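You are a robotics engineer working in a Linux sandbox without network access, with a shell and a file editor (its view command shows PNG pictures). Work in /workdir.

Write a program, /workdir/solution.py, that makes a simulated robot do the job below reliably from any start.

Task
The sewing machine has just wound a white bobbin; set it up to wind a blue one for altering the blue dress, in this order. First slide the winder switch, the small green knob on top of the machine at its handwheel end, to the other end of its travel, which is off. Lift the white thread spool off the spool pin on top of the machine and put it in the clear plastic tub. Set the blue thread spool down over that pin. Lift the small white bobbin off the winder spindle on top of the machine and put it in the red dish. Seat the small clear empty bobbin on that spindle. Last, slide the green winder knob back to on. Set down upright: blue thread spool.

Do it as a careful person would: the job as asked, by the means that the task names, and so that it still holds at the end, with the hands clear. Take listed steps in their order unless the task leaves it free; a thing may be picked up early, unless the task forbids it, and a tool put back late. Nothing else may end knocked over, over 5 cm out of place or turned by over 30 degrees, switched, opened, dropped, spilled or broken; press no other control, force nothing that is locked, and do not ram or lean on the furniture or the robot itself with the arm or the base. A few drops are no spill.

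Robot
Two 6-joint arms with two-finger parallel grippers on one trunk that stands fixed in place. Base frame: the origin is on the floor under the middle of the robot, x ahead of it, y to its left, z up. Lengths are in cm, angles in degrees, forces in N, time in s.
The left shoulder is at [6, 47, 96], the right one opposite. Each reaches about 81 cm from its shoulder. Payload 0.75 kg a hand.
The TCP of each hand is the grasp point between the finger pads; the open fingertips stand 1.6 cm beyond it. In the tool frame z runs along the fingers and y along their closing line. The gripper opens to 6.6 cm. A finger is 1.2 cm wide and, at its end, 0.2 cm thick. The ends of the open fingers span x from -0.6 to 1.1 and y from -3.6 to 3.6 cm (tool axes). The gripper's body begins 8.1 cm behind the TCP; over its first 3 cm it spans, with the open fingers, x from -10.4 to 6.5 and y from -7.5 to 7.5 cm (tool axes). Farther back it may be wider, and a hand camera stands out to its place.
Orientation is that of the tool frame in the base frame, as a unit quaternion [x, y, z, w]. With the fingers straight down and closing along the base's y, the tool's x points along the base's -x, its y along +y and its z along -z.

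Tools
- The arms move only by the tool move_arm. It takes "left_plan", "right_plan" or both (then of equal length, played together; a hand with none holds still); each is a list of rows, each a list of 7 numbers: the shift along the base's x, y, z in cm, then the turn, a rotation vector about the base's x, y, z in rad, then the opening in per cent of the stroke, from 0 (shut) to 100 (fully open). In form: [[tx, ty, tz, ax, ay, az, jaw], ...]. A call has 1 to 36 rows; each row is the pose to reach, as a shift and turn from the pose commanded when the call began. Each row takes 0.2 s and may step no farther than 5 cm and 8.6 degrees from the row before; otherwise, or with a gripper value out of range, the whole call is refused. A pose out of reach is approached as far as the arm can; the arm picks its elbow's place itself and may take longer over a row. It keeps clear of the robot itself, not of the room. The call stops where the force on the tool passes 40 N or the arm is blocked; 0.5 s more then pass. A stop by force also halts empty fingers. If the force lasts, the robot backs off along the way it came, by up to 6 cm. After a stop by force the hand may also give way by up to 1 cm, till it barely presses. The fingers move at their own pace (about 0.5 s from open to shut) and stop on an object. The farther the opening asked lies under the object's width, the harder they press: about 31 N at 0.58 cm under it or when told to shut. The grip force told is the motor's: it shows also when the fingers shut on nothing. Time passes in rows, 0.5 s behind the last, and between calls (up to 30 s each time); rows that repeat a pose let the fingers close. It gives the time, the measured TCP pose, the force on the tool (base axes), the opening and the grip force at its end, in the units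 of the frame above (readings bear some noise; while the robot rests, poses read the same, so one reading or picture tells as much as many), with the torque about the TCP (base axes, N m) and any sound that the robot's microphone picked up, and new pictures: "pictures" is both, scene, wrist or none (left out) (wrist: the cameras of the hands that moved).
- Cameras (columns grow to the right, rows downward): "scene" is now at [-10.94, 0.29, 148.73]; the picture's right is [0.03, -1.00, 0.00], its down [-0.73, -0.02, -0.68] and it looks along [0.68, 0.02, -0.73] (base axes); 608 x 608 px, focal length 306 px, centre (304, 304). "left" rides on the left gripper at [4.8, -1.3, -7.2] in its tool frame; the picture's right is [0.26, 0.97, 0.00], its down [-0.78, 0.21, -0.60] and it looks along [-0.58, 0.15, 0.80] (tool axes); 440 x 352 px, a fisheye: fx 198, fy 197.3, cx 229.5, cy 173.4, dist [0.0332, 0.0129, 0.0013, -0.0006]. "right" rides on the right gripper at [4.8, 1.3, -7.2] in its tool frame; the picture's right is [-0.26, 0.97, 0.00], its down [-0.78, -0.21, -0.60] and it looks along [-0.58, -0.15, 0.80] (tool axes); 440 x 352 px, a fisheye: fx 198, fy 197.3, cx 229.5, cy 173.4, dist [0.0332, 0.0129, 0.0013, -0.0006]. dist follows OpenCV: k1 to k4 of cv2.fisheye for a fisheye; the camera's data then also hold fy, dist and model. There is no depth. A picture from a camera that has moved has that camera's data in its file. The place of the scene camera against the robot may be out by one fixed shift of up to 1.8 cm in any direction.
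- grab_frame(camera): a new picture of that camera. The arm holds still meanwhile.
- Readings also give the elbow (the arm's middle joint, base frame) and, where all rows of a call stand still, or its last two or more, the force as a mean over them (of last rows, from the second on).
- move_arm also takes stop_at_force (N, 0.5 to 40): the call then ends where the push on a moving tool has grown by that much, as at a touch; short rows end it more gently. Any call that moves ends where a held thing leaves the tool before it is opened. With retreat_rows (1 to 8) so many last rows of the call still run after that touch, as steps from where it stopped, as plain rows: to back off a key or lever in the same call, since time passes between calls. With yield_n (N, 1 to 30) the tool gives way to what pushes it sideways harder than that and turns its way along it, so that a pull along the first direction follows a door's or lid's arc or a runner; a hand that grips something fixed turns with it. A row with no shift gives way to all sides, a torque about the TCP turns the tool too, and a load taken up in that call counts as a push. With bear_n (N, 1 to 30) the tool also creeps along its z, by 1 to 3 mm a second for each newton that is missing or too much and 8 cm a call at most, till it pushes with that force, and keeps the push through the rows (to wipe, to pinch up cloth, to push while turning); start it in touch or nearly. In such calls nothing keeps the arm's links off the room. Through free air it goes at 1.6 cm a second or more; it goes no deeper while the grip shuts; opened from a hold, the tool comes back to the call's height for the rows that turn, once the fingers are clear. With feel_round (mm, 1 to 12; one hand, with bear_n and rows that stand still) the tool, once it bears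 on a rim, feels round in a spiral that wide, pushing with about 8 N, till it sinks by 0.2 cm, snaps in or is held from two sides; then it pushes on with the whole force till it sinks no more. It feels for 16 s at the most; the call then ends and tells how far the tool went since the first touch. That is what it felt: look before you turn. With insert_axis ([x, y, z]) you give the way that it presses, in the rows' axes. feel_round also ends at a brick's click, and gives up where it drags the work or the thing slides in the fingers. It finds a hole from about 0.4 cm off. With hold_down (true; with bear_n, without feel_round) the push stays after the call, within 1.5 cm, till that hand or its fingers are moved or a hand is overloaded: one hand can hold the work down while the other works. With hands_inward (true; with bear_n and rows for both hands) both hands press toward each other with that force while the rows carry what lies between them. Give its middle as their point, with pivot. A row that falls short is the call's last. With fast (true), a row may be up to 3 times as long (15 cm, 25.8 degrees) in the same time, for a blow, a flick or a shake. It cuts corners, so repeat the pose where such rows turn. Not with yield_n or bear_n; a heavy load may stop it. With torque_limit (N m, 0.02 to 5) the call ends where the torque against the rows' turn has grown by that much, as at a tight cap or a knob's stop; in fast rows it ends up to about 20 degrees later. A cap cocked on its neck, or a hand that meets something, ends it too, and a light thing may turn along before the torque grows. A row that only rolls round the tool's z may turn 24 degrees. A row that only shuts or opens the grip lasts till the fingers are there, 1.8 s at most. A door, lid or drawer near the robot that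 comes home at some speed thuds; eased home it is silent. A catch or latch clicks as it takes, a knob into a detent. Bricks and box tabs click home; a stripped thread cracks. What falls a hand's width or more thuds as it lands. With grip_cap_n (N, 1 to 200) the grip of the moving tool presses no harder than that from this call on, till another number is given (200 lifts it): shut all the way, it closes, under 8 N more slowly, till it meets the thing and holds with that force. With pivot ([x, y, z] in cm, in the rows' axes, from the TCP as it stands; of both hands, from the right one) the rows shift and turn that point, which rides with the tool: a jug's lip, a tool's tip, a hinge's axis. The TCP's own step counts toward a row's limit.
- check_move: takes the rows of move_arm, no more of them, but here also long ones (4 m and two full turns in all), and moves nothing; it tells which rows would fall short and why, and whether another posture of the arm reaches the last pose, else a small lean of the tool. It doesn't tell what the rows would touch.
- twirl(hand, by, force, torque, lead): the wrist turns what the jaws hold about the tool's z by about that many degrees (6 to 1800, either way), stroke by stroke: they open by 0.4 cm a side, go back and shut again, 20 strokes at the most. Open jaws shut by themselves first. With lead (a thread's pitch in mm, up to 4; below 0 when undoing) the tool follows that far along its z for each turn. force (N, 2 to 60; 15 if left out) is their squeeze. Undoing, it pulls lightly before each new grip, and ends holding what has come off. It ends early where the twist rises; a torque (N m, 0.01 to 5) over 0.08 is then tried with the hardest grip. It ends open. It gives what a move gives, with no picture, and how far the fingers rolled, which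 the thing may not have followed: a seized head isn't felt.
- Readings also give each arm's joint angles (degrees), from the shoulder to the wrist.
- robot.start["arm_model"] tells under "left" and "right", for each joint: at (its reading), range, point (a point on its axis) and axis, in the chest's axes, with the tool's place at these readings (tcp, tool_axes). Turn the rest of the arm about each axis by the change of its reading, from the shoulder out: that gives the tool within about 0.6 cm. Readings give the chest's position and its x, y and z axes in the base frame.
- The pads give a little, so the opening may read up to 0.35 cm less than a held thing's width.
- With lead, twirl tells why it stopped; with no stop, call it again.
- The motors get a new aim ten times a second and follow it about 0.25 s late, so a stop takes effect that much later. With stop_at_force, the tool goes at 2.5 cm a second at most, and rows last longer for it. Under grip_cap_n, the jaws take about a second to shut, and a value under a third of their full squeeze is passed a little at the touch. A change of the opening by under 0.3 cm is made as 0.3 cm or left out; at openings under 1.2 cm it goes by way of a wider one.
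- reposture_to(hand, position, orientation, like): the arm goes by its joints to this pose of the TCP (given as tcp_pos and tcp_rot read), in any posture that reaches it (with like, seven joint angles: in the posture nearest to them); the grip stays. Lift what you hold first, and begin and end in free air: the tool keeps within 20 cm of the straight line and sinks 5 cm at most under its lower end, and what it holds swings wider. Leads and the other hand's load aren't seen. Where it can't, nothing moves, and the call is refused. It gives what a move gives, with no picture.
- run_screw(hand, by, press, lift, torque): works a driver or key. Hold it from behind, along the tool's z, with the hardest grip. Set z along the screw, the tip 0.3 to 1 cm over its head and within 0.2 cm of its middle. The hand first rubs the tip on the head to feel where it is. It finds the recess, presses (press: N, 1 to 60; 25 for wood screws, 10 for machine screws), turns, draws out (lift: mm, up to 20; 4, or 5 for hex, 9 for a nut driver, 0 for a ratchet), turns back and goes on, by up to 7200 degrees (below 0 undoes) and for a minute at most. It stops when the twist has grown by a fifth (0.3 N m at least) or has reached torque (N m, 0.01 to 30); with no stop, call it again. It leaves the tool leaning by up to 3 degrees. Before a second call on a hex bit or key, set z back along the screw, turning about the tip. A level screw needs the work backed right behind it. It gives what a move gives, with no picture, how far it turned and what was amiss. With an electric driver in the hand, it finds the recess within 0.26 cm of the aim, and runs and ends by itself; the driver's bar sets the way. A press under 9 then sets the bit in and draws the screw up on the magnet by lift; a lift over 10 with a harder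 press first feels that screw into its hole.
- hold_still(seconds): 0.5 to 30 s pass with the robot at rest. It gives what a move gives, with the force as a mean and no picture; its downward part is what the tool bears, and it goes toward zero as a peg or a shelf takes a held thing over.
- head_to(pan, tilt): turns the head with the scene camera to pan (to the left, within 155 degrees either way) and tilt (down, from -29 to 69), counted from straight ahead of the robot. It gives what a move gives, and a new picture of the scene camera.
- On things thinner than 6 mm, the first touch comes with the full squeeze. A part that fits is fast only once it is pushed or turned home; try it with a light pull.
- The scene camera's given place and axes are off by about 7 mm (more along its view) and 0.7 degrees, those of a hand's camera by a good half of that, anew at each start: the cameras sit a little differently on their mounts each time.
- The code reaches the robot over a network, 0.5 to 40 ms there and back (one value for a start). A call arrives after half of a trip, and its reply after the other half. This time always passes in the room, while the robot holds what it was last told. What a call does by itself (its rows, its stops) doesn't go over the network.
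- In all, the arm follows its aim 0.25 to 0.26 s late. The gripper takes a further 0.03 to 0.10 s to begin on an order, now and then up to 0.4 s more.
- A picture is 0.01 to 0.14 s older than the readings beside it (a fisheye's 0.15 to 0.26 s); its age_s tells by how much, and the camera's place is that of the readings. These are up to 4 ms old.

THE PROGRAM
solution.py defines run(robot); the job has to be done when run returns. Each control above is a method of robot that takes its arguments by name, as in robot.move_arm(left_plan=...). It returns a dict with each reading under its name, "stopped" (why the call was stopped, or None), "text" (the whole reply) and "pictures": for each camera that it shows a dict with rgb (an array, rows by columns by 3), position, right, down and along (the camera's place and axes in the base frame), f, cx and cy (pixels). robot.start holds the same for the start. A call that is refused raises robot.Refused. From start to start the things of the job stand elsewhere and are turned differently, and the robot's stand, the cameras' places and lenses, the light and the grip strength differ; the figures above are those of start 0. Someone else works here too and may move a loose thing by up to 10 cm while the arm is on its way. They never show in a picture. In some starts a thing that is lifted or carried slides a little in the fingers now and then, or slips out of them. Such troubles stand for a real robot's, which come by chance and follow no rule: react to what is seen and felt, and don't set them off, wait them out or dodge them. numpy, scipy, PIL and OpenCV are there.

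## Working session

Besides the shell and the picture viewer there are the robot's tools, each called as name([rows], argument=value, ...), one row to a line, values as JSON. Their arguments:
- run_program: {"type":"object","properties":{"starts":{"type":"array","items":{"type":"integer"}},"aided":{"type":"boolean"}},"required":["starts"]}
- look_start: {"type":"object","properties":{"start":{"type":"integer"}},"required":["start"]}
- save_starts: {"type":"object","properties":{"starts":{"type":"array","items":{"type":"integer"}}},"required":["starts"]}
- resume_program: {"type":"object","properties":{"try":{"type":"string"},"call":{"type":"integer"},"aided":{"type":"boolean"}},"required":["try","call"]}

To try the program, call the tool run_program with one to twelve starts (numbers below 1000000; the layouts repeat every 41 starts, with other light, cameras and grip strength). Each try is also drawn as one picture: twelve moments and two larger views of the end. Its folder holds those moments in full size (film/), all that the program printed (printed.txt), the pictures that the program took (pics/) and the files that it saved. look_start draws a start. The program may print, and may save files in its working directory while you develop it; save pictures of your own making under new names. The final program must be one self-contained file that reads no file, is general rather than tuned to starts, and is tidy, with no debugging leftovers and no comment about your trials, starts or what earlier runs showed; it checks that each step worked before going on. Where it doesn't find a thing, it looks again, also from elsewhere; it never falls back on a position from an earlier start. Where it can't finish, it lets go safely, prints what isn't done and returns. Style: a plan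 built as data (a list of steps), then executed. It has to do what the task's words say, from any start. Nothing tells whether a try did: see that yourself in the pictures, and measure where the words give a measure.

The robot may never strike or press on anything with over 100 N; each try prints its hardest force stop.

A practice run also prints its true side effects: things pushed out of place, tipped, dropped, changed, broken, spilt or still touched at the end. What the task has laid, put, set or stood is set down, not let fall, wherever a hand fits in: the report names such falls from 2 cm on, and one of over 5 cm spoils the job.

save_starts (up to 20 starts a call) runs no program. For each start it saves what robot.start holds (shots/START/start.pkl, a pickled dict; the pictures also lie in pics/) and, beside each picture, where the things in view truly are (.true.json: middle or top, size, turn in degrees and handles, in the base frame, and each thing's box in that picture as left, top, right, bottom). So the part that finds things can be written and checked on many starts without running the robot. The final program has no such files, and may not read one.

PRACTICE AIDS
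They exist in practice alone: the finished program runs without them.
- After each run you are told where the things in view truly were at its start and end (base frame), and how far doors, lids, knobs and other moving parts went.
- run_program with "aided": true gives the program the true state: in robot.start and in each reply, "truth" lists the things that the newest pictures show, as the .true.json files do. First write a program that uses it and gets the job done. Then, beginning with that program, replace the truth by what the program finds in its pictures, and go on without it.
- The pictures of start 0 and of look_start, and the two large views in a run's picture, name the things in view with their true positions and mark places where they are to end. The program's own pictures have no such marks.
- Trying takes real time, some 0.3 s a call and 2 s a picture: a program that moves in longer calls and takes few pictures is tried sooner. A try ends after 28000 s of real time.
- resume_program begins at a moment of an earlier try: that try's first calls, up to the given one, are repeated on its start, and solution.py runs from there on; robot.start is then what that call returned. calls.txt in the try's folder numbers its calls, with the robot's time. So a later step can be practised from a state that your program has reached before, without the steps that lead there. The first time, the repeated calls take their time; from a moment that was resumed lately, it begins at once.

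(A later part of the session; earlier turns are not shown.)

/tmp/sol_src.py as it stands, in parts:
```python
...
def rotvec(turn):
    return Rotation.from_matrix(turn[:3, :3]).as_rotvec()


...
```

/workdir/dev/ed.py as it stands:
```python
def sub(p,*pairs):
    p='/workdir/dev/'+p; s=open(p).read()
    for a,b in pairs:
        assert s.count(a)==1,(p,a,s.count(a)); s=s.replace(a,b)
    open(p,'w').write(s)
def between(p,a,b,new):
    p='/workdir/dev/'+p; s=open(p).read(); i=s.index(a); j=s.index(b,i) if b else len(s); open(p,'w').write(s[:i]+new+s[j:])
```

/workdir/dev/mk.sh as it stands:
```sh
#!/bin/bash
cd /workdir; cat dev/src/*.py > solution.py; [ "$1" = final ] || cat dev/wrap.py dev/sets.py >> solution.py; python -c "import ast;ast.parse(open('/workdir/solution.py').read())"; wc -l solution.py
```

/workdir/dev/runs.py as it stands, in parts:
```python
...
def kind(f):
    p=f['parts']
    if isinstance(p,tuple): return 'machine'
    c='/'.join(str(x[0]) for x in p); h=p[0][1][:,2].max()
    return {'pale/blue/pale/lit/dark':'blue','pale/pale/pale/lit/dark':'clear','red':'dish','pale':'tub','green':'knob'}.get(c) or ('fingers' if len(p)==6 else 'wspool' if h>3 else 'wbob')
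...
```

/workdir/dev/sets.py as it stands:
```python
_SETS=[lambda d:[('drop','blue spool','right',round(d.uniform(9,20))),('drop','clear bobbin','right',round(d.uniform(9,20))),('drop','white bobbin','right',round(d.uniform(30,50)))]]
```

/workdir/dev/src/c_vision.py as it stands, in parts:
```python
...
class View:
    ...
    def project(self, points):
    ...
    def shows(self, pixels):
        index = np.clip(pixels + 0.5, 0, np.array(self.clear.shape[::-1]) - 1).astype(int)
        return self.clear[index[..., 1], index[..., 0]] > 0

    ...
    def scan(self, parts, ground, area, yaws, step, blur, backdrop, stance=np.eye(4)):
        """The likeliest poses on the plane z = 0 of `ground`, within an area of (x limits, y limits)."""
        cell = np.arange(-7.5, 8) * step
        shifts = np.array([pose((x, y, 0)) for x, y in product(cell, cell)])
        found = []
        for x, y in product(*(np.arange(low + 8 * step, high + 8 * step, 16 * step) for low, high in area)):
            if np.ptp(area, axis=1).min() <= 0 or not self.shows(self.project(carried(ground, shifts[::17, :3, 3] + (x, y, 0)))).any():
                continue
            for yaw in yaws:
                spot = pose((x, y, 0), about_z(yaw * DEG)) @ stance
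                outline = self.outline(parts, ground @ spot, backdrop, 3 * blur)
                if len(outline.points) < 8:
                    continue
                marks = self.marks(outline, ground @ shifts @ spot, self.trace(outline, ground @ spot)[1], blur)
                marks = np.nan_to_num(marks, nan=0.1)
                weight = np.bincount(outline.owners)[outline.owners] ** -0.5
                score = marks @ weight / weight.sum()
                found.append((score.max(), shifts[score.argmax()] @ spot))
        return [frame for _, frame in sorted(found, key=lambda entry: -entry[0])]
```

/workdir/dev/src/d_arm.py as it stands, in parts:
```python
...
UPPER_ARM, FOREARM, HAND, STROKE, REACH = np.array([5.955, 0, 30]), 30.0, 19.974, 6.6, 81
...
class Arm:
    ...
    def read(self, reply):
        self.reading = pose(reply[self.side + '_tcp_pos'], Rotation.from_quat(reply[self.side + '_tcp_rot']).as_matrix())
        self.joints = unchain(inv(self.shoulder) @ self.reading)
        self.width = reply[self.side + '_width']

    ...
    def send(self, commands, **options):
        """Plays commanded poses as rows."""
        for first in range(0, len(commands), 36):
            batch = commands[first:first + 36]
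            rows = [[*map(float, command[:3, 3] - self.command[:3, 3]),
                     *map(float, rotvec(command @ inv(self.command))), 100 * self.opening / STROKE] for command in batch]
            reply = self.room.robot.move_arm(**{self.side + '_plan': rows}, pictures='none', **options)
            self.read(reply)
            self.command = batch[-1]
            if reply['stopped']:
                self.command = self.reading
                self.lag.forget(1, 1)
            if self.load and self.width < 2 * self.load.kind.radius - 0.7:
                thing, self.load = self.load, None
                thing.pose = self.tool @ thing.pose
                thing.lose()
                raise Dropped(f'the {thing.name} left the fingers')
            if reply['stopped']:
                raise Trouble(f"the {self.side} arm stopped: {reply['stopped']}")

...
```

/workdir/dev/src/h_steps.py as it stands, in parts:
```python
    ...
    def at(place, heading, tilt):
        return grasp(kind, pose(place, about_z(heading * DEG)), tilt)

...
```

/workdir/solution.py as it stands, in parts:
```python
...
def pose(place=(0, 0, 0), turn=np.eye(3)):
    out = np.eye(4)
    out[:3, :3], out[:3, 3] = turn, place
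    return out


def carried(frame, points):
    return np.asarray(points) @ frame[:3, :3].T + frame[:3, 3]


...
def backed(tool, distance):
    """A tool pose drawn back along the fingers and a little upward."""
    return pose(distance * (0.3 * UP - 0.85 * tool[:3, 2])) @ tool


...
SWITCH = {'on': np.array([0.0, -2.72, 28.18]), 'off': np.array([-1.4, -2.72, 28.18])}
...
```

```bash
cd /workdir; cat dev/src/f_finding.py; cat dev/src/h_steps.py
```

```text
# ---------------------------------------------------------------- choosing poses

HEADINGS = range(-120, 161, 10)


def rank(arm, options, width, boxes):
    """The merit and the result of the best of some (dislike, tool poses, result)."""
    best = -np.inf, None
    for dislike, tools, result in sorted(options, key=lambda option: option[0]):
        if 1 - dislike <= best[0]:
            break
        ease = arm.ease(tools, width, boxes)
        if ease >= 0 and ease - dislike > best[0]:
            best = ease - dislike, result
    return best


def choose(arm, options, width, spots=()):
    result = rank(arm, options, width, arm.room.boxes(spots=spots))[1]
    if result is None:
        raise Trouble(f'the {arm.side} hand has no room there')
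    return result


def ablest(room, rate):
    """The merit and the result of the better `rate(arm)`, and that arm."""
    return max(((*rate(arm), arm) for arm in room.arms.values()), key=lambda plan: plan[0])


def twist(arm, tool):
    """How many degrees a tool pose is turned to the left of the way from the shoulder to it."""
    away, across = tool[:3, 3] - arm.base(arm.state)[:3, 3], tool[:3, 1]
    return np.arctan2(-away[:2] @ across[:2], away[0] * across[1] - away[1] * across[0]) / DEG


def nearest_arm(room, place):
    return min(room.arms.values(), key=lambda arm: arm.distance(place))


def rest(arm):
    """Takes an arm back to where it began."""
    if norm(arm.joints - arm.home) > 0.1:
        arm.travel(arm.home)


def use(arm):
    """Takes the other arm out of the way.  Before its first job, an arm finds its camera's mount and the machine."""
    for other in arm.room.arms.values():
        if other is not arm:
            rest(other)
    if arm.awake:
        return
    arm.grip(STROKE, rows=1)
    for place, (turn, tilt) in product(FIRST_LOOKS[arm.side], ((10, 42), (-15, 50))):
        tools = {(heading, lean): pose(place, pointing(heading, lean))
                 for heading, lean in product(HEADINGS, (35, 42, 50, 58))}
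        options = [(abs(twist(arm, tool) - turn) / 100 + abs(lean - tilt) / 50, [tool], tool)
                   for (_, lean), tool in tools.items()]
        with suppress(Trouble):
            arm.travel(arm.joints_for(choose(arm, options, STROKE)))
            arm.awake = arm.look()
        if arm.awake:
            return
    raise Trouble(f'the {arm.side} hand does not see the machine')


# ---------------------------------------------------------------- finding things

FIRST_LOOKS = {'right': ((-7, -10, 37), (-9, -17, 36), (-12, -4, 38)),
               'left': ((-8, 22, 37), (-11, 27, 37), (-14, 30, 37))}
LOOKOUTS = np.array([*product((-11, 4), (-34, -16, 46, 64, 80), [0]), *product([-13], (-2, 14, 30), [0]),
                     (-3, 20, BED.level), (0, 2, TOP.level), (0, 18, TOP.level)])
EYE, GAZE = np.array([4.8, 0, -7.2]), np.array([-0.15, 0, 0.99])


def scene_views(room):
    """Scene pictures: the first as the head stands, further ones from other angles."""
    yield View(room.robot.grab_frame(camera='scene')['pictures']['scene'])
    for pan, tilt in ((-20, 45), (-50, 45), (20, 45), (0, 35)):
        yield View(room.robot.head_to(pan=pan, tilt=tilt)['pictures']['scene'])


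def find_machine(room):
    for view in scene_views(room):
        ground = inv(view.camera) @ pose((0, 0, TABLE_HEIGHT))
        likely = view.scan(MACHINE, ground, ((18, 76), (-100, 100)), range(-70, 71, 10), 1.8, 5, 'any')
        fits = [view.fit(MACHINE, ground @ spot, doubt((0.7, 0.7, 5), (1.5, 1.5, 1))) for spot in likely[:8]]
        fit = max((fit for fit in fits if fit.count > 100), key=lambda fit: fit.share, default=None)
        if fit and fit.share > 0.42:
            machine = room.machine_in_scene = view.camera @ fit.pose
            room.stand = np.r_[machine[:2, 3], TABLE_HEIGHT, rotvec(machine)[2]]
            room.arms = {side: Arm(room, side) for side in SHOULDERS}
            return
    raise Trouble('the sewing machine is not to be seen')


def in_sight(eye, place):
    """Whether the machine leaves the view of a place free."""
    ray = (place - eye)[None] / norm(place - eye)
    return all(part.depth(eye, ray)[0] > norm(place - eye) for part in HOUSING)


def fit_thing(view, ground, thing, frame, peg, backdrop, shift, rise):
    """Fits a thing near a pose in the machine's frame, which it may leave by about `shift` and `rise`."""
    upright = frame[2, 2] > 0.7
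    turn = 0 if upright and thing.kind else min(5 + 5 * shift, 10)
    into = np.kron(np.eye(2), frame[:3, :3].T)
    cov = into @ doubt((0, 0, turn), (shift, shift, rise)) @ into.T
    hiding = HOUSING + [Part(None, KNOB[0].points + end) for end in SWITCH.values()]
    fit = view.fit(thing.shape(upright, peg), ground @ frame, cov,
                   'any' if backdrop == 'cream' else backdrop, [(hiding, ground)])
    return fit._replace(pose=inv(ground) @ fit.pose, share=fit.share * min(fit.count / 22, 1))


def sight(arm, thing, shift, rise):
    """Fits a thing near its known pose in the arm's last picture; tells whether it is there."""
    backdrop = arm.room.surface_under(thing.pose[:3, 3]).backdrop if thing.kind else 'any'
    fit = fit_thing(arm.view, arm.ground(arm.state), thing, thing.pose, thing.peg, backdrop, shift, rise)
    seen = fit.share > (0.5 if thing.kind else 0.58)
    if seen:
        thing.pose = fit.pose
    return seen


def spot(room, view, ground, thing, around, reach, fallen):
    """Searches a picture for a thing near a place; if it may have `fallen`, also on its peg and on its side."""
    eye, kind, found = inv(ground)[:3, 3], thing.kind, []
    step = kind.radius / 5.5 if kind else 0.7
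    blur = int(np.clip(0.8 * step / view.pixel / norm(around - eye), 2, 6))
    stances = [(np.eye(4), [0] if kind else range(0, 180, 15))]
    if kind and fallen:
        stances.append((pose((-kind.height / 2, 0, kind.radius), about_y(90 * DEG)), range(0, 180, 20)))
        if norm(kind.peg.seat - around) < reach and all(other.peg is not kind.peg for other in room.placed()):
            found.append((fit_thing(view, ground, thing, pose(kind.peg.seat), kind.peg, 'any', 0.1, 0.1), kind.peg))
    for surface, (stance, yaws) in product(room.surfaces() if kind and fallen else [TABLE], stances):
        area = np.clip(np.add.outer(around[:2], (-reach, reach)).T, *np.transpose(surface.area)).T
        if abs(surface.level - around[2]) > 10:
            continue
        level = pose(UP * surface.level)
        parts = thing.shape(stance[2, 2] > 0.7)
        likely = [level @ frame for frame in view.scan(parts, ground @ level, area, yaws, step, blur,
                                                       surface.backdrop, stance)[:20]]
        likely = [frame for frame in likely if in_sight(eye, carried(frame, UP * 0.6) + UP * 0.4)
                  and (not kind or room.surface_under(frame[:3, 3]).level == surface.level)]
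        found += [(fit_thing(view, ground, thing, frame, None, surface.backdrop, max(step, 0.3), 0.05), None)
                  for frame in likely[:4]]
    fit, peg = max(found, key=lambda entry: entry[0].share + (0.15 if entry[1] else 0), default=(None, None))
    if fit and fit.share > (0.55 if peg else 0.7):
        thing.pose, thing.peg = fit.pose, peg


def look_at(arm, place, turn):
    """Points a hand's camera at a place, with the hand turned by about `turn` degrees."""
    options = []
    for heading, tilt, distance in product(HEADINGS, (0, 15, 30, 45, 58), (31, 25, 19)):
        axes = pointing(heading, tilt)
        eye = place - distance * axes @ GAZE
        tool = pose(eye - axes @ EYE, axes)
        if in_sight(eye, place + UP):
            options.append((abs(twist(arm, tool) - turn) / 100 + tilt / 80 + (31 - distance) / 40, [tool], tool))
    tool = choose(arm, options, STROKE)
    use(arm)
    if not arm.load:
        arm.opening = STROKE
    arm.travel(arm.joints_for(tool))
    arm.look()


def search(room, thing):
    """Looks for a thing from one place after another, beginning where it was last."""
    fallen = thing.hint is not RIGHT_OF_MACHINE
    start = np.r_[thing.hint[:2], room.surface_under(thing.hint).level]
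    if thing.name == 'tub':
        rest(nearest_arm(room, start))
        for view in scene_views(room):
            ground = view.fit(MACHINE, inv(view.camera) @ room.machine_in_scene, doubt(1, 1)).pose
            spot(room, view, ground, thing, start, 28, False)
            if thing.pose is not None:
                return
    outlooks = [(start, 20), (start, -25)] + [(place, turn) for turn in (10, -30) for place in LOOKOUTS]
    for count, (place, turn) in enumerate(sorted(outlooks, key=lambda outlook: (
            norm((outlook[0] - start) * (1, 1, 0.3 if start[2] > outlook[0][2] else 2)) + abs(outlook[1]) / 3))):
        arm = nearest_arm(room, place)
        try:
            look_at(arm, place, turn)
        except Dropped:
            raise
        except Trouble:
            continue
        ground = arm.ground(arm.state)
        unseen = [other for other in room.things.values()
                  if other.pose is None and other.hint is RIGHT_OF_MACHINE and other is not thing]
        for other in [*unseen, thing] if thing.pose is None else unseen:
            view = copy(arm.view)
            for known in room.placed():
                if not (known.floor and other is thing and fallen):
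                    view.cover(known.parts, ground @ known.pose, 2)
            if other is thing or norm(place - RIGHT_OF_MACHINE) < 25:
                spot(room, view, ground, other, place, 19, other is thing and (fallen or count > 2))
        if thing.pose is not None and (fallen or count > 1 or all(other.pose is not None for other in unseen)):
            return
    if thing.pose is None:
        raise Lost(f'the {thing.name} is not to be seen')


# ---------------------------------------------------------------- the steps

def read_switch(arm):
    """Where along its slot the winder knob stands."""
    arm.look()
    ground, middle = arm.ground(arm.state), (SWITCH['on'] + SWITCH['off']) / 2
    fit = arm.view.fit(KNOB, ground @ pose(middle), doubt(0, (0.7, 0.03, 0.03)))
    if fit.share < 0.5:
        raise Trouble('the winder knob is not to be seen')
    return (inv(ground) @ fit.pose)[:3, 3]


def set_switch(room, to):
    """Sets the fingers around the knob and pushes it with one of them to an end of its slot."""
    end, kind = SWITCH[to], KNOB_KIND
    middle = (SWITCH['on'] + SWITCH['off']) / 2
    way = (end - middle) / norm(end - middle)

    def at(place, heading, tilt):
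        return grasp(kind, pose(place, about_z(heading * DEG)), tilt)

    options = [(abs(askew) / 40 + tilt / 150 + 0.5 * (side < 0),
                [*(at(place, side + askew, tilt) for place in SWITCH.values()), backed(at(middle, side + askew, tilt), 4)],
                (side + askew, tilt)) for side, askew, tilt in product((90, -90), range(-30, 31, 10), kind.tilts)]
    arm = ablest(room, lambda arm: rank(arm, options, kind.opening, room.boxes(spots=SWITCH.values())))[2]
    use(arm)
    hand = choose(arm, options, kind.opening, SWITCH.values())
    arm.opening, room.switch = kind.opening, None
    arm.travel(arm.joints_for(backed(at(middle, *hand), 4)))
    knob = read_switch(arm)
    for push, tolerance in ((0.3, 0.06), (0.55, 0.1), (0.8, 0.15), (1.2, 0.15)):
        if (end - knob) @ way > 0.04:
            arm.settle(backed(at(knob, *hand), 1.5), 0.2, 0.5)
            arm.settle(at(knob, *hand), 0.15, 0.2)
            arm.grip(2 * kind.radius + 0.5, rows=2)
            arm.slide(at(end + way * (0.25 + push), *hand), pace=0.3, free=False)
            arm.slide(at(end, *hand), pace=0.3, free=False)
            arm.grip(kind.opening, rows=2)
            arm.slide(backed(arm.tool, 3))
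            knob = read_switch(arm)
        if (end - knob) @ way < tolerance:
            room.switch = to
            return
    raise Trouble(f'the winder knob does not stay at {to}')


def put_in(room, name, vessel):
    thing, vessel = room.things[name], room.things[vessel]
    for wanted in (vessel, thing):
        if wanted.pose is None:
            search(room, wanted)
    if room.holder(thing) or not vessel.holds(thing.pose[:3, 3]):
        arm = fetch(room, thing, vessel_berth(vessel))
        stand_in(arm, vessel_berth(vessel), vessel)
        check_vessel(arm, vessel)
        if not vessel.holds(thing.pose[:3, 3]):
            raise Trouble(f'the {name} is not in the {vessel.name}')


def put_on(room, name, peg):
    thing = room.things[name]
    if thing.pose is None:
        search(room, thing)
    if thing.peg is not peg or thing.pose[2, 3] > peg.seat[2] + 0.4:
        thread_onto(fetch(room, thing, peg_berth(peg)), peg)


def clear_hands(room):
    """Sets down what a hand still holds and takes both arms back."""
    for arm in room.arms.values():
        if arm.load:
            stand_in(arm, spare_berth(arm, arm))
    for arm in room.arms.values():
        rest(arm)


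PLAN = [
    ('find the sewing machine', find_machine, {}),
    ('slide the winder switch to off', set_switch, {'to': 'off'}),
    ('put the white spool in the tub', put_in, {'name': 'white spool', 'vessel': 'tub'}),
    ('set the blue spool on the pin', put_on, {'name': 'blue spool', 'peg': PIN}),
    ('put the white bobbin in the dish', put_in, {'name': 'white bobbin', 'vessel': 'dish'}),
    ('seat the clear bobbin on the spindle', put_on, {'name': 'clear bobbin', 'peg': SPINDLE}),
    ('slide the winder switch to on', set_switch, {'to': 'on'}),
    ('take the hands clear', clear_hands, {}),
]
TRIES = 8


def attempt(room, step, arguments):
    """Runs a step till it works; gives what stood in the way if it never does."""
    for _ in range(TRIES):
        try:
            return step(room, **arguments)
        except Lost as trouble:
            return trouble
        except (Trouble, room.robot.Refused) as trouble:
            reason = trouble
        for arm in room.arms.values():
            draw_back(arm)
    return reason


def run(robot):
    room = Room(robot)
    for index, (what, step, arguments) in enumerate(PLAN):
        trouble = attempt(room, step, arguments)
        if trouble:
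            print(f'not done: {what} ({trouble})')
            attempt(room, clear_hands, {})
            for later, _, _ in PLAN[index + 1:-1]:
                print(f'not done: {later}')
            return
    print('done: the machine is set up to wind the blue bobbin')
```

```bash
cd /workdir; cat dev/src/g_handling.py; cat dev/wrap.py; cat dev/lg.sh
```

```text
# ---------------------------------------------------------------- handling

# Where a thing is to stand: places to choose from, how far it may lean, how high the hand comes and goes,
# and the peg that it goes over.
Berth = namedtuple('Berth', 'places leans hover rise peg', defaults=[None])


def peg_berth(peg):
    return Berth([peg.seat], (0,), peg.tip - peg.seat[2] + 1.5, 0, peg)


def vessel_berth(vessel):
    if vessel.name == 'tub':
        spots = [(0, 0), (1.5, 0), (-1.5, 0), (0, 0.8), (0, -0.8), (3, 0), (-3, 0)]
        return Berth([carried(vessel.pose, (x, y, vessel.floor)) for x, y in spots], (0, 7, 14, 20), 7, 4)
    return Berth([carried(vessel.pose, (0, 0, vessel.floor))], (0, 10, 20), 6, 1)


def spare_berth(giver, taker):
    """Free places where one arm can leave a thing for itself or the other to take anew."""
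    room = giver.room
    if giver is taker and giver.side == 'right':
        places = np.array(list(product((-11, -7, -3, 1), (-15, -19, -23, -27, -31, -35), [0.0])))
        free = room.boxes().gaps(places + 2 * UP)[:, 1:].min(1)
        return Berth(places[np.argsort(-free)[:4]], (0, 10, 20), 3, 0)
    middle = np.mean([arm.base(arm.state)[1, 3] for arm in room.arms.values()])
    return Berth([np.array([-0.8, np.clip(middle + shift, 13.5, 22), TOP.level]) for shift in (0, -2, 2)],
                 (0, 14), 2, 0)


def grasp(kind, frame, tilt):
    """The tool pose that holds a thing whose foot is at `frame`, with the fingers tilted toward that frame's x."""
    turn = pointing(0, tilt)
    return frame @ pose(UP * kind.grip - turn @ kind.pad, turn)


def holding(kind, held, place, heading, lean=0):
    """The tool pose at which a thing, held at pose `held`, stands at a place and leans by so many degrees."""
    lifted = place + UP * kind.radius * abs(np.sin(lean * DEG))
    return pose(lifted, about_z(heading * DEG) @ about_y(lean * DEG)) @ inv(held)


def best_way(arm, berth, thing, held):
    """The merit and the (place, heading, lean) of the best way to stand a thing, held so, in a berth."""
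    options, places = [], [place for place in berth.places if arm.distance(place) < REACH]
    for (index, place), heading, lean in product(enumerate(places), HEADINGS, berth.leans):
        tool = holding(thing.kind, held, place, heading, lean)
        dislike = 0.03 * index + lean / (60 if berth.rise > 2 else 25) + abs(twist(arm, tool)) / 400
        poses = [raised(tool, berth.hover), tool, backed(raised(tool, berth.rise), 3)]
        options.append((dislike, poses, (place, heading, lean)))
    return rank(arm, options, thing.kind.opening, arm.room.boxes([thing], [berth.peg.seat] if berth.peg else []))


def tilts_for(arm, thing, berth):
    """The merit of each tilt of the grasp with which the arm can stand a thing in a berth."""
    kind = thing.kind
    merits = {tilt: best_way(arm, berth, thing, inv(grasp(kind, np.eye(4), tilt)))[0]
              for tilt in kind.tilts if tilt <= kind.steepest or not berth.peg}
    return {tilt: merit for tilt, merit in merits.items() if merit > -np.inf}


def lift_for(thing):
    return thing.peg.tip - thing.peg.seat[2] + 1.2 if thing.peg else 1.5


def best_grasp(arm, thing, tilts):
    """The merit and the (frame, tilt) of the best grasp, given the merits of the tilts."""
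    kind, options = thing.kind, []
    if thing.upright:
        frames = [pose(thing.pose[:3, 3], about_z(heading * DEG)) for heading in HEADINGS]
    else:
        ends = thing.pose, thing.pose @ pose(UP * kind.height, np.diag([1, -1, -1]))
        frames = [end @ pose(turn=about_z(roll * DEG)) for end in ends for roll in (0, -12, 12)]
    for frame, (tilt, merit) in product(frames, tilts.items()):
        tool = grasp(kind, frame, tilt)
        dislike = 1 - merit + tilt / 100 + abs(twist(arm, tool)) / 400 + abs(tool[2, 1])
        options.append((dislike, [backed(tool, 5), tool, raised(tool, lift_for(thing))], (frame, tilt)))
    return rank(arm, options, kind.opening, arm.room.boxes([thing], [thing.peg.seat] if thing.peg else []))


def take(arm, thing, frame, tilt):
    """Picks a thing up, looking at it anew on the way in."""
    kind, peg = thing.kind, thing.peg
    use(arm)
    arm.opening = kind.opening
    arm.travel(arm.joints_for(backed(grasp(kind, frame, tilt), 5)))
    thing.pose = frame
    for distance, shift in ((2, 0.7), (0, 0.3), (0, 0.1)):
        arm.look()
        seen = sight(arm, thing, 0.05 if peg else shift, 0.03 if thing.on_machine else 0.15)
        if not seen and not peg:
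            thing.lose()
        if thing.pose is None or norm(thing.pose[:2, 3] - frame[:2, 3]) > 1.5:
            raise Trouble(f'the {thing.name} is no longer where it was')
        arm.settle(backed(grasp(kind, thing.pose, tilt), distance), 0.12 + 0.1 * distance,
                   kind.height / 10 + 0.2 * distance)
    arm.grip(2 * kind.radius + 0.5, rows=2)
    arm.grip(0, rows=5)
    if abs(arm.width - 2 * kind.radius) > 0.6:
        arm.grip(kind.opening)
        thing.lose()
        raise Trouble(f'the fingers did not close on the {thing.name}')
    lift = lift_for(thing)
    thing.pose, thing.peg, arm.load = inv(arm.tool) @ thing.pose, None, thing
    thing.pose[1, 3] -= carried(thing.pose, UP * kind.grip)[1]
    arm.slide(raised(arm.tool, lift), pace=0.6, free=not peg)
    arm.look()


def foot(arm):
    return (arm.tool @ arm.load.pose)[:3, 3]


def lower(arm, target, depth):
    """Lowers the tool to a pose and `depth` beyond; gives how far above that it was held up."""
    arm.slide(raised(target, -depth), pace=0.35, free=False)
    return arm.tool[2, 3] - target[2, 3] + depth


def let_go(arm, rise=0.0, peg=None):
    """Takes the pressure off, opens the fingers, draws back and checks that the thing stands there."""
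    thing, place = arm.load, foot(arm)
    arm.follow([arm.joints], free=False)
    arm.load = None
    thing.pose, thing.peg = pose(peg.seat if peg else np.r_[place[:2], arm.room.surface_under(place).level]), peg
    arm.grip(2 * thing.kind.radius + 0.4, rows=3)
    arm.grip(thing.kind.opening, rows=2)
    if rise:
        arm.slide(raised(arm.tool, rise))
    arm.slide(backed(arm.tool, 3))
    arm.look()
    if not sight(arm, thing, 0.1 if peg else 0.4, 0.2):
        thing.lose()
        raise Trouble(f'the {thing.name} is not seen where it was put')
    if peg and thing.pose[2, 3] > peg.seat[2] + 0.4:
        raise Trouble(f'the {thing.name} is not down on its seat')


def way_into(arm, berth):
    way = best_way(arm, berth, arm.load, arm.load.pose)[1]
    if way is None:
        raise Trouble(f'the {arm.side} hand has no room to set the {arm.load.name} down')
    return way


def check_vessel(arm, vessel):
    """Finds a vessel again in the arm's last picture; gives how far off its known place it is."""
    before = vessel.pose[:3, 3]
    if not sight(arm, vessel, 0.7, 0.25):
        vessel.lose()
    if vessel.pose is None or norm(vessel.pose[:2, 3] - before[:2]) > 2:
        raise Trouble(f'the {vessel.name} is no longer where it was')
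    return vessel.pose[:3, 3] - before


def stand_in(arm, berth, vessel=None):
    """Stands the held thing in a berth, which may be in a vessel."""
    thing = arm.load
    use(arm)
    place, heading, lean = way_into(arm, berth)
    arm.travel(arm.joints_for(raised(holding(thing.kind, thing.pose, place, heading, lean), berth.hover)))
    arm.look()
    if vessel:
        place = place + check_vessel(arm, vessel)
    target = holding(thing.kind, thing.pose, place, heading, lean)
    if arm.ease([target], arm.width, arm.room.boxes()) < -0.2:
        raise Trouble(f'the {thing.name} has shifted in the fingers')
    arm.settle(raised(target, 0.8), 0.2, 0.3)
    if not any(lower(arm, target, depth) > 0.25 for depth in (0.3, 0.6, 0.9, 1.2, 1.5)):
        if vessel:
            vessel.lose()
        raise Trouble(f'the {thing.name} finds nothing to stand on')
    let_go(arm, berth.rise)


# Offsets (forward, left) at which a hole is tried on its peg, one after another.
PECKS = [(0, 0), (0, 0), (0.08, 0), (-0.08, 0), (0, 0), (0.16, 0), (0.04, 0.07), (0.04, -0.07), (-0.16, 0),
         (0.24, 0), (0.12, 0.07), (0.12, -0.07), (-0.08, 0.07), (-0.08, -0.07), (0.32, 0), (-0.24, 0)]


def thread_onto(arm, peg):
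    """Lowers the held thing over a peg down to its seat, and lets go."""
    thing, berth, length = arm.load, peg_berth(peg), peg.tip - peg.seat[2]
    _, heading, _ = way_into(arm, berth)

    def over(place, height):
        return raised(holding(thing.kind, thing.pose, place, heading), height)

    arm.travel(arm.joints_for(over(peg.seat, berth.hover)))
    for forward, left in PECKS:
        aim = peg.seat + about_z(heading * DEG) @ (forward, left, 0)
        for height in (0.6, 0.35, 0.35):
            arm.look()
            if arm.ease([over(aim, 0)], arm.width, arm.room.boxes(spots=[peg.seat])) < -0.2:
                raise Trouble(f'the {thing.name} has shifted in the fingers')
            miss = foot(arm) - aim - UP * length
            if norm(miss[:2]) < 0.06 and 0.1 < miss[2] < 0.6:
                break
            arm.settle(over(aim, length + height), 0.05, 0.2)
        seated = over(aim, 0)
        held_up = lower(arm, raised(seated, length), 0.8)
        arm.look()
        if held_up < 0.55 and foot(arm)[2] < peg.tip - 0.3:
            break
        arm.slide(raised(arm.tool, peg.tip + 0.4 - foot(arm)[2]))
    else:
        stand_in(arm, spare_berth(arm, arm))
        raise Trouble(f'the {thing.name} does not go onto its peg')
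    for depth in (0.4, 1.0, 1.6):
        if 0.25 < lower(arm, seated, depth) < depth + 0.12:
            break
    let_go(arm, peg=peg)


def sits_well(arm, berth):
    """Whether the thing is held so that it can go into the berth."""
    thing = arm.load
    tilt = np.arccos(-thing.pose[2, 2]) / DEG
    return (not berth.peg or tilt < thing.kind.steepest + 6) and best_way(arm, berth, thing, thing.pose)[1] is not None


def fetch(room, thing, berth):
    """Gets a thing into a hand, fit for its berth, if need be by way of a spare place; gives that arm."""
    tilts = {arm: tilts_for(arm, thing, berth) for arm in room.arms.values()}
    placer = max(tilts, key=lambda arm: max(tilts[arm].values(), default=-np.inf))
    if not tilts[placer]:
        raise Trouble(f'no hand reaches the place for the {thing.name}')
    for detour in (0.8, 3, 3):
        holder = room.holder(thing)
        if holder and sits_well(holder, berth):
            return holder
        if holder:
            stand_in(holder, spare_berth(holder, placer))
        merit, way, taker = ablest(room, lambda arm: best_grasp(arm, thing, tilts[arm]))
        if merit < 0.3 - detour:
            relay = ablest(room, lambda arm: best_grasp(arm, thing, tilts_for(arm, thing, spare_berth(arm, placer))))
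            if relay[0] - detour > merit:
                _, way, taker = relay
        if way is None:
            raise Trouble(f'no hand has room at the {thing.name}')
        take(taker, thing, *way)
    raise Trouble(f'the {thing.name} does not sit well in the fingers')


def draw_back(arm):
    """After a mishap, takes a hand a little way out of where it is."""
    if norm(arm.joints - arm.home) > 0.1:
        tool = arm.tool
        ways = [raised(tool, 6), raised(tool, 3), backed(tool, 4)] if arm.load else [backed(tool, 4), raised(tool, 3)]
        with suppress(Trouble):
            arm.slide(choose(arm, [(index, [way], way) for index, way in enumerate(ways)], arm.width))




# ======== practice harness ========
import pickle, time, traceback, sys, os
np.set_printoptions(suppress=True, linewidth=200, precision=2)
_LOG=[]; _TXT=[]; _FITS=[]; _NP=[0]; _CALLS=[0]
def _say(*a): _TXT.append(' '.join(str(x) for x in a))
_SNAP=[]; _ROOM=[]
def _snap():
    if not _ROOM: return None
    r=_ROOM[0]
    A={h:dict({k:v for k,v in a.__dict__.items() if k not in('room','view','lag','load')},lag=(a.lag.state.copy(),a.lag.cov.copy()),load=a.load and a.load.name) for h,a in r.arms.items()}
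    T={n:dict({k:v for k,v in t.__dict__.items() if k not in('parts','kind','hull','peg')},peg=t.peg and ('PIN' if t.peg is PIN else 'SPINDLE')) for n,t in r.things.items()}
    return pickle.dumps((A,T,{k:v for k,v in r.__dict__.items() if k not in('robot','arms','things')}))
def _restore(room,run,call):
    A,T,R=pickle.loads(pickle.load(open(f'/workdir/runs/{run}/snap.pkl','rb'))[call]); room.__dict__.update(R)
    for n,t in T.items(): room.things[n].__dict__.update(t,peg=t['peg'] and globals()[t['peg']])
    for h,d in A.items():
        a=room.arms[h]=Arm(room,h); lag=a.lag; lag.state,lag.cov=d['lag']; a.__dict__.update(d,lag=lag,load=d['load'] and room.things[d['load']])
_FAULTS=[]
def _pop_faults(start):
    if _SETS:
        dice=np.random.default_rng(int(start['pictures']['scene']['rgb'].sum())); f=_SETS[dice.integers(len(_SETS))]
        _FAULTS.extend(f(dice) if callable(f) else f); print('faults',_FAULTS)
_HELD={}
def _drop(k):
    """('drop',name,side,cm of path since the grasp)"""
    for a in _ROOM[0].arms.values() if _ROOM else ():
        rows=k.get(a.side+'_plan')
        if not rows: continue
        if not a.load: _HELD[a.side]=0; continue
        P=np.array([[0,0,0]]+[r[:3] for r in rows]); run=_HELD.get(a.side,0)+np.cumsum(norm(np.diff(P,axis=0),axis=1)); _HELD[a.side]=run[-1]
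        for f in _FAULTS:
            if f[:3]==('drop',a.load.name,a.side) and run[-1]>f[3] and a.opening==0:
                _FAULTS.remove(f); i=int(np.argmax(run>f[3])); r=rows[i][:6]
                k[a.side+'_plan']=rows[:i+1][:28]+[r+[100*(a.width+.7)/6.6]]*3+[r+[0]]*4; _say('  INJECT',f); return True
def _shift(where,room):
    """('move',name,where,dx,dy): the belief is put beside the truth"""
    for f in list(_FAULTS):
        if f[0]=='move' and f[2]==where and room.things[f[1]].pose is not None and not room.holder(room.things[f[1]]):
            _FAULTS.remove(f); t=room.things[f[1]]; t.pose=pose((f[3],f[4],0))@t.pose; _say('  INJECT',f)
class _Rob:
    def __init__(s,r): s.r=r; s.start=r.start; s.Refused=r.Refused; _LOG.append(('start',{},r.start))
    def __getattr__(s,n):
        def f(**k):
            _SNAP.append(_snap())
            cut=n=='move_arm' and _drop(k)
            r=getattr(s.r,n)(**k)
            if cut: r=dict(r,stopped='injected slip')
            _LOG.append((n,k,dict(r))); _CALLS[0]+=1
            if r.get('stopped'): _say('  !! stopped',r['stopped'],'|',r['text'][:300])
            for l in r['text'].split('\n'):
                if 'sound' in l.lower() or 'heard' in l.lower(): _say('  ~~',l[:200])
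            return r
        return f
def _wrap(o,n,after):
    f=getattr(o,n) if not isinstance(o,dict) else o[n]
    def g(*a,**k):
        r=f(*a,**k); after(r,*a,**k); return r
    if isinstance(o,dict): o[n]=g
    else: setattr(o,n,g)
def _pname(parts): return {len(MACHINE):'machine',len(MACHINE)+1:'machine',6:'fingers'}.get(len(parts),'/'.join(str(p.colour) for p in parts))
def _fit(r,v,parts,guess,cov,backdrop='any',others=()):
    idx=next((i for i in range(len(_LOG)-1,-1,-1) if any(p is v.lens for p in _LOG[i][2].get('pictures',{}).values())),-1)
    d=inv(guess)@r.pose
    mv=norm(carried(d,(0,4,29))-(0,4,29)) if len(parts)>10 else d[:3,3]
    _say(f'    fit#{len(_FITS)} call{idx} {_pname(parts)} share {r.share:.2f} n {r.count} moved',np.round(mv,2),rotvec(d)/DEG)
    pk=lambda P:[(p.colour,p.points.astype(np.float32)) for p in P] if len(P)<9 else ('M',len(P),P[-1].colour,P[-1].points.astype(np.float32))
    _FITS.append(dict(call=idx,cam=[k for k,p in _LOG[idx][2]['pictures'].items() if p is v.lens][0],parts=pk(parts),guess=guess,cov=cov,backdrop=backdrop,others=[(pk(p),f) for p,f in others],clear=np.packbits(v.clear),res=tuple(r)))
_wrap(View,'fit',_fit)
_wrap(Room,'__init__',lambda r,room,*a:_ROOM.append(room))
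def _fol(r,a,track,free=True):
    T=a.tool; W=a.tool_at(track[-1],a.state); rep=_LOG[-1][2]
    _say(f'  {a.side[0]} call{_CALLS[0]} t{rep["t"]:.0f} n{len(track)}{"" if free else " C"} at',T[:3,3],'err',T[:3,3]-W[:3,3],'dq',(a.joints-track[-1])/DEG,'w',a.width,'F',rep[a.side+'_contact_force'])
_wrap(Arm,'follow',_fol)
def _look(r,a):
    s=''
    if a.load: s=f'load {a.load.name} grip {carried(a.load.pose,UP*a.load.kind.grip)} tilt {np.degrees(np.arccos(-a.load.pose[2,2])):.1f} foot {foot(a)} axis {(a.tool@a.load.pose)[:2,2]/DEG}'
    _say(f'  look {r} tool',a.tool[:3,3],'off',a.state[:6]/DEG,'left',a.state[16:19]/DEG,a.state[19:],s)
_wrap(Arm,'look',_look)
_wrap(Arm,'grip',lambda r,a,o,**k:_say(f'  grip call{_CALLS[0]}',round(o,2),'->',a.width,_LOG[-1][2][a.side+'_grasp_force']))
_G=globals()
_wrap(_G,'choose',lambda r,a,*x,**k:_say('  choose',r if not isinstance(r,np.ndarray) else r[:3,3]))
_wrap(_G,'sight',lambda r,a,t,*x,**k:_say('  sight',t.name,r,None if t.pose is None else t.pose[:3,3]))
_wrap(_G,'spot',lambda r,room,v,g,t,around,reach,fallen:_say('  spot',t.name,around,fallen,None if t.pose is None else (t.pose[:3,3],t.pose[:3,2],bool(t.peg))))
_wrap(_G,'best_grasp',lambda r,a,t,b:_say('  best_grasp',a.side,t.name,round(r[0],2),r[1] and (round(np.degrees(np.arctan2(r[1][0][1,0],r[1][0][0,0]))),r[1][1])))
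_wrap(_G,'way_into',lambda r,*a:_say('  way',r))
_wrap(Arm,'route',lambda r,*a:len(r)>1 and _say('  route',len(r)))
_wrap(_G,'search',lambda r,room,t:_shift('search',room))
_wrap(_G,'stand_in',lambda r,a,*x:_shift('stand_in',a.room))
def _enter(n):
    f=_G[n]
    def g(*a,**k):
        _say('==',n,f'call{_CALLS[0]}',[getattr(x,'name',getattr(x,'side','')) for x in a])
        try: return f(*a,**k)
        except Trouble as e: _say('  xx',n,e); raise
    _G[n]=g
for _n in ('take','stand_in','thread_onto','let_go','search','read_switch','look_at'):
    if _n in _G: _enter(_n)
def _step(f):
    def g(*a,**k):
        try: return f(*a,**k)
        except Exception as e: _say('  XX',f'c{_CALLS[0]}',e); raise
    return g
PLAN[:]=[(w,_step(f),k) for w,f,k in PLAN]
_run=run
def run(robot):
    t0=time.process_time(); _pop_faults(robot.start)
    try: _run(_Rob(robot))
    except Exception: traceback.print_exc(file=sys.stdout); _say(traceback.format_exc())
    finally:
        print('calls',_CALLS[0],'cpu %.0f'%(time.process_time()-t0),'troubles',[l[5:] for l in _TXT if l.startswith('  XX')][:8])
        open('log.txt','w').write('\n'.join(_TXT)); pickle.dump((_LOG,_FITS),open('log.pkl','wb')); pickle.dump(_SNAP,open('snap.pkl','wb'))
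#!/bin/bash
# lg.sh run from-pattern to-pattern [grep -E filter]
awk "/$2/{on=1} /$3/{if(on)exit} on" /workdir/runs/$1/log.txt | grep -E "${4:-.}" | sed 's/off \[[^]]*\] left \[[^]]*\] \[[^]]*\]//; s/dq \[[^]]*\]//; s/array//g; s/  */ /g' | cut -c1-170
```

```bash
cd /workdir; echo "_SETS=[]" > dev/sets.py; awk 'length>120{print FILENAME": "FNR": "length}' dev/src/*.py
python - <<'E'
import sys; sys.path.insert(0,'dev')
from ed import sub
sub('src/c_vision.py',
("""        for x, y in product(*(np.arange(low + 8 * step, high + 8 * step, 16 * step) for low, high in area)):
            if np.ptp(area, axis=1).min() <= 0 or not self.shows(self.project(carried(ground, shifts[::17, :3, 3] + (x, y, 0)))).any():
                continue
""","""        for x, y in product(*(np.arange(low + 8 * step, high + 8 * step, 16 * step) for low, high in area)):
            diagonal = carried(ground, shifts[::17, :3, 3] + (x, y, 0))
            if np.ptp(area, axis=1).min() <= 0 or not self.shows(self.project(diagonal)).any():
                continue
"""))
sub('src/d_arm.py',
("""        self.reading = pose(reply[self.side + '_tcp_pos'], Rotation.from_quat(reply[self.side + '_tcp_rot']).as_matrix())
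""","""        turn = Rotation.from_quat(reply[self.side + '_tcp_rot']).as_matrix()
        self.reading = pose(reply[self.side + '_tcp_pos'], turn)
"""))
sub('src/h_steps.py',
("""    options = [(abs(askew) / 40 + tilt / 150 + 0.5 * (side < 0),
                [*(at(place, side + askew, tilt) for place in SWITCH.values()), backed(at(middle, side + askew, tilt), 4)],
                (side + askew, tilt)) for side, askew, tilt in product((90, -90), range(-30, 31, 10), kind.tilts)]
""","""    options = []
    for side, askew, tilt in product((90, -90), range(-30, 31, 10), kind.tilts):
        hand = side + askew, tilt
        tools = [*(at(place, *hand) for place in SWITCH.values()), backed(at(middle, *hand), 4)]
        options.append((abs(askew) / 40 + tilt / 150 + 0.5 * (side < 0), tools, hand))
"""))
E
awk 'length>120{print FILENAME": "FNR": "length}' dev/src/*.py; dev/mk.sh; python -m pyflakes solution.py 2>&1 | head; ls runs | tail -30
```

```text
dev/src/c_vision.py: 193: 135
dev/src/d_arm.py: 145: 121
dev/src/d_arm.py: 279: 121
dev/src/h_steps.py: 23: 123
dev/src/d_arm.py: 280: 121
1614 solution.py
python3.13: No module named pyflakes
009_start16
009_start5
009_start7
009_start8
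009_start9
010_start10
010_start12
010_start14
010_start25
010_start4
010_start7
011_start17
011_start18
011_start19
011_start20
011_start21
011_start22
011_start23
011_start24
011_start26
011_start27
011_start28
011_start29
012_start45
012_start46
012_start47
013_start41
013_start42
013_start43
013_start44
```

```bash
cd /workdir; sed -n 276,282p dev/src/d_arm.py
python - <<'E'
import sys; sys.path.insert(0,'dev')
from ed import sub
sub('src/d_arm.py',
("""            rows = [[*map(float, command[:3, 3] - self.command[:3, 3]),
                     *map(float, rotvec(command @ inv(self.command))), 100 * self.opening / STROKE] for command in batch]
""","""            rows = [np.r_[command[:3, 3] - self.command[:3, 3], rotvec(command @ inv(self.command)),
                          100 * self.opening / STROKE].tolist() for command in batch]
"""))
E
awk 'length>120{print FILENAME": "FNR": "length}' dev/src/*.py; dev/mk.sh
python - <<'E'
import ast,re,collections
src=''.join(open(f'/workdir/dev/src/{n}').read() for n in sorted(__import__('os').listdir('/workdir/dev/src')) if n.endswith('.py'))
t=ast.parse(src)
names=collections.Counter(re.findall(r'[A-Za-z_]\w*',src))
for n in ast.walk(t):
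    if isinstance(n,(ast.FunctionDef,ast.ClassDef)) and names[n.name]<2: print('unused def',n.name)
    if isinstance(n,ast.Name) and isinstance(n.ctx,ast.Store) and names[n.id]<2: print('unused name',n.id)
    if isinstance(n,ast.alias) and names[n.asname or n.name]<2: print('unused import',n.name)
    if isinstance(n,ast.Attribute) and isinstance(n.ctx,ast.Store) and names[n.attr]<2: print('unused attr',n.attr)
E
```

```text
        """Plays commanded poses as rows."""
        for first in range(0, len(commands), 36):
            batch = commands[first:first + 36]
            rows = [[*map(float, command[:3, 3] - self.command[:3, 3]),
                     *map(float, rotvec(command @ inv(self.command))), 100 * self.opening / STROKE] for command in batch]
            reply = self.room.robot.move_arm(**{self.side + '_plan': rows}, pictures='none', **options)
            self.read(reply)
1614 solution.py
```

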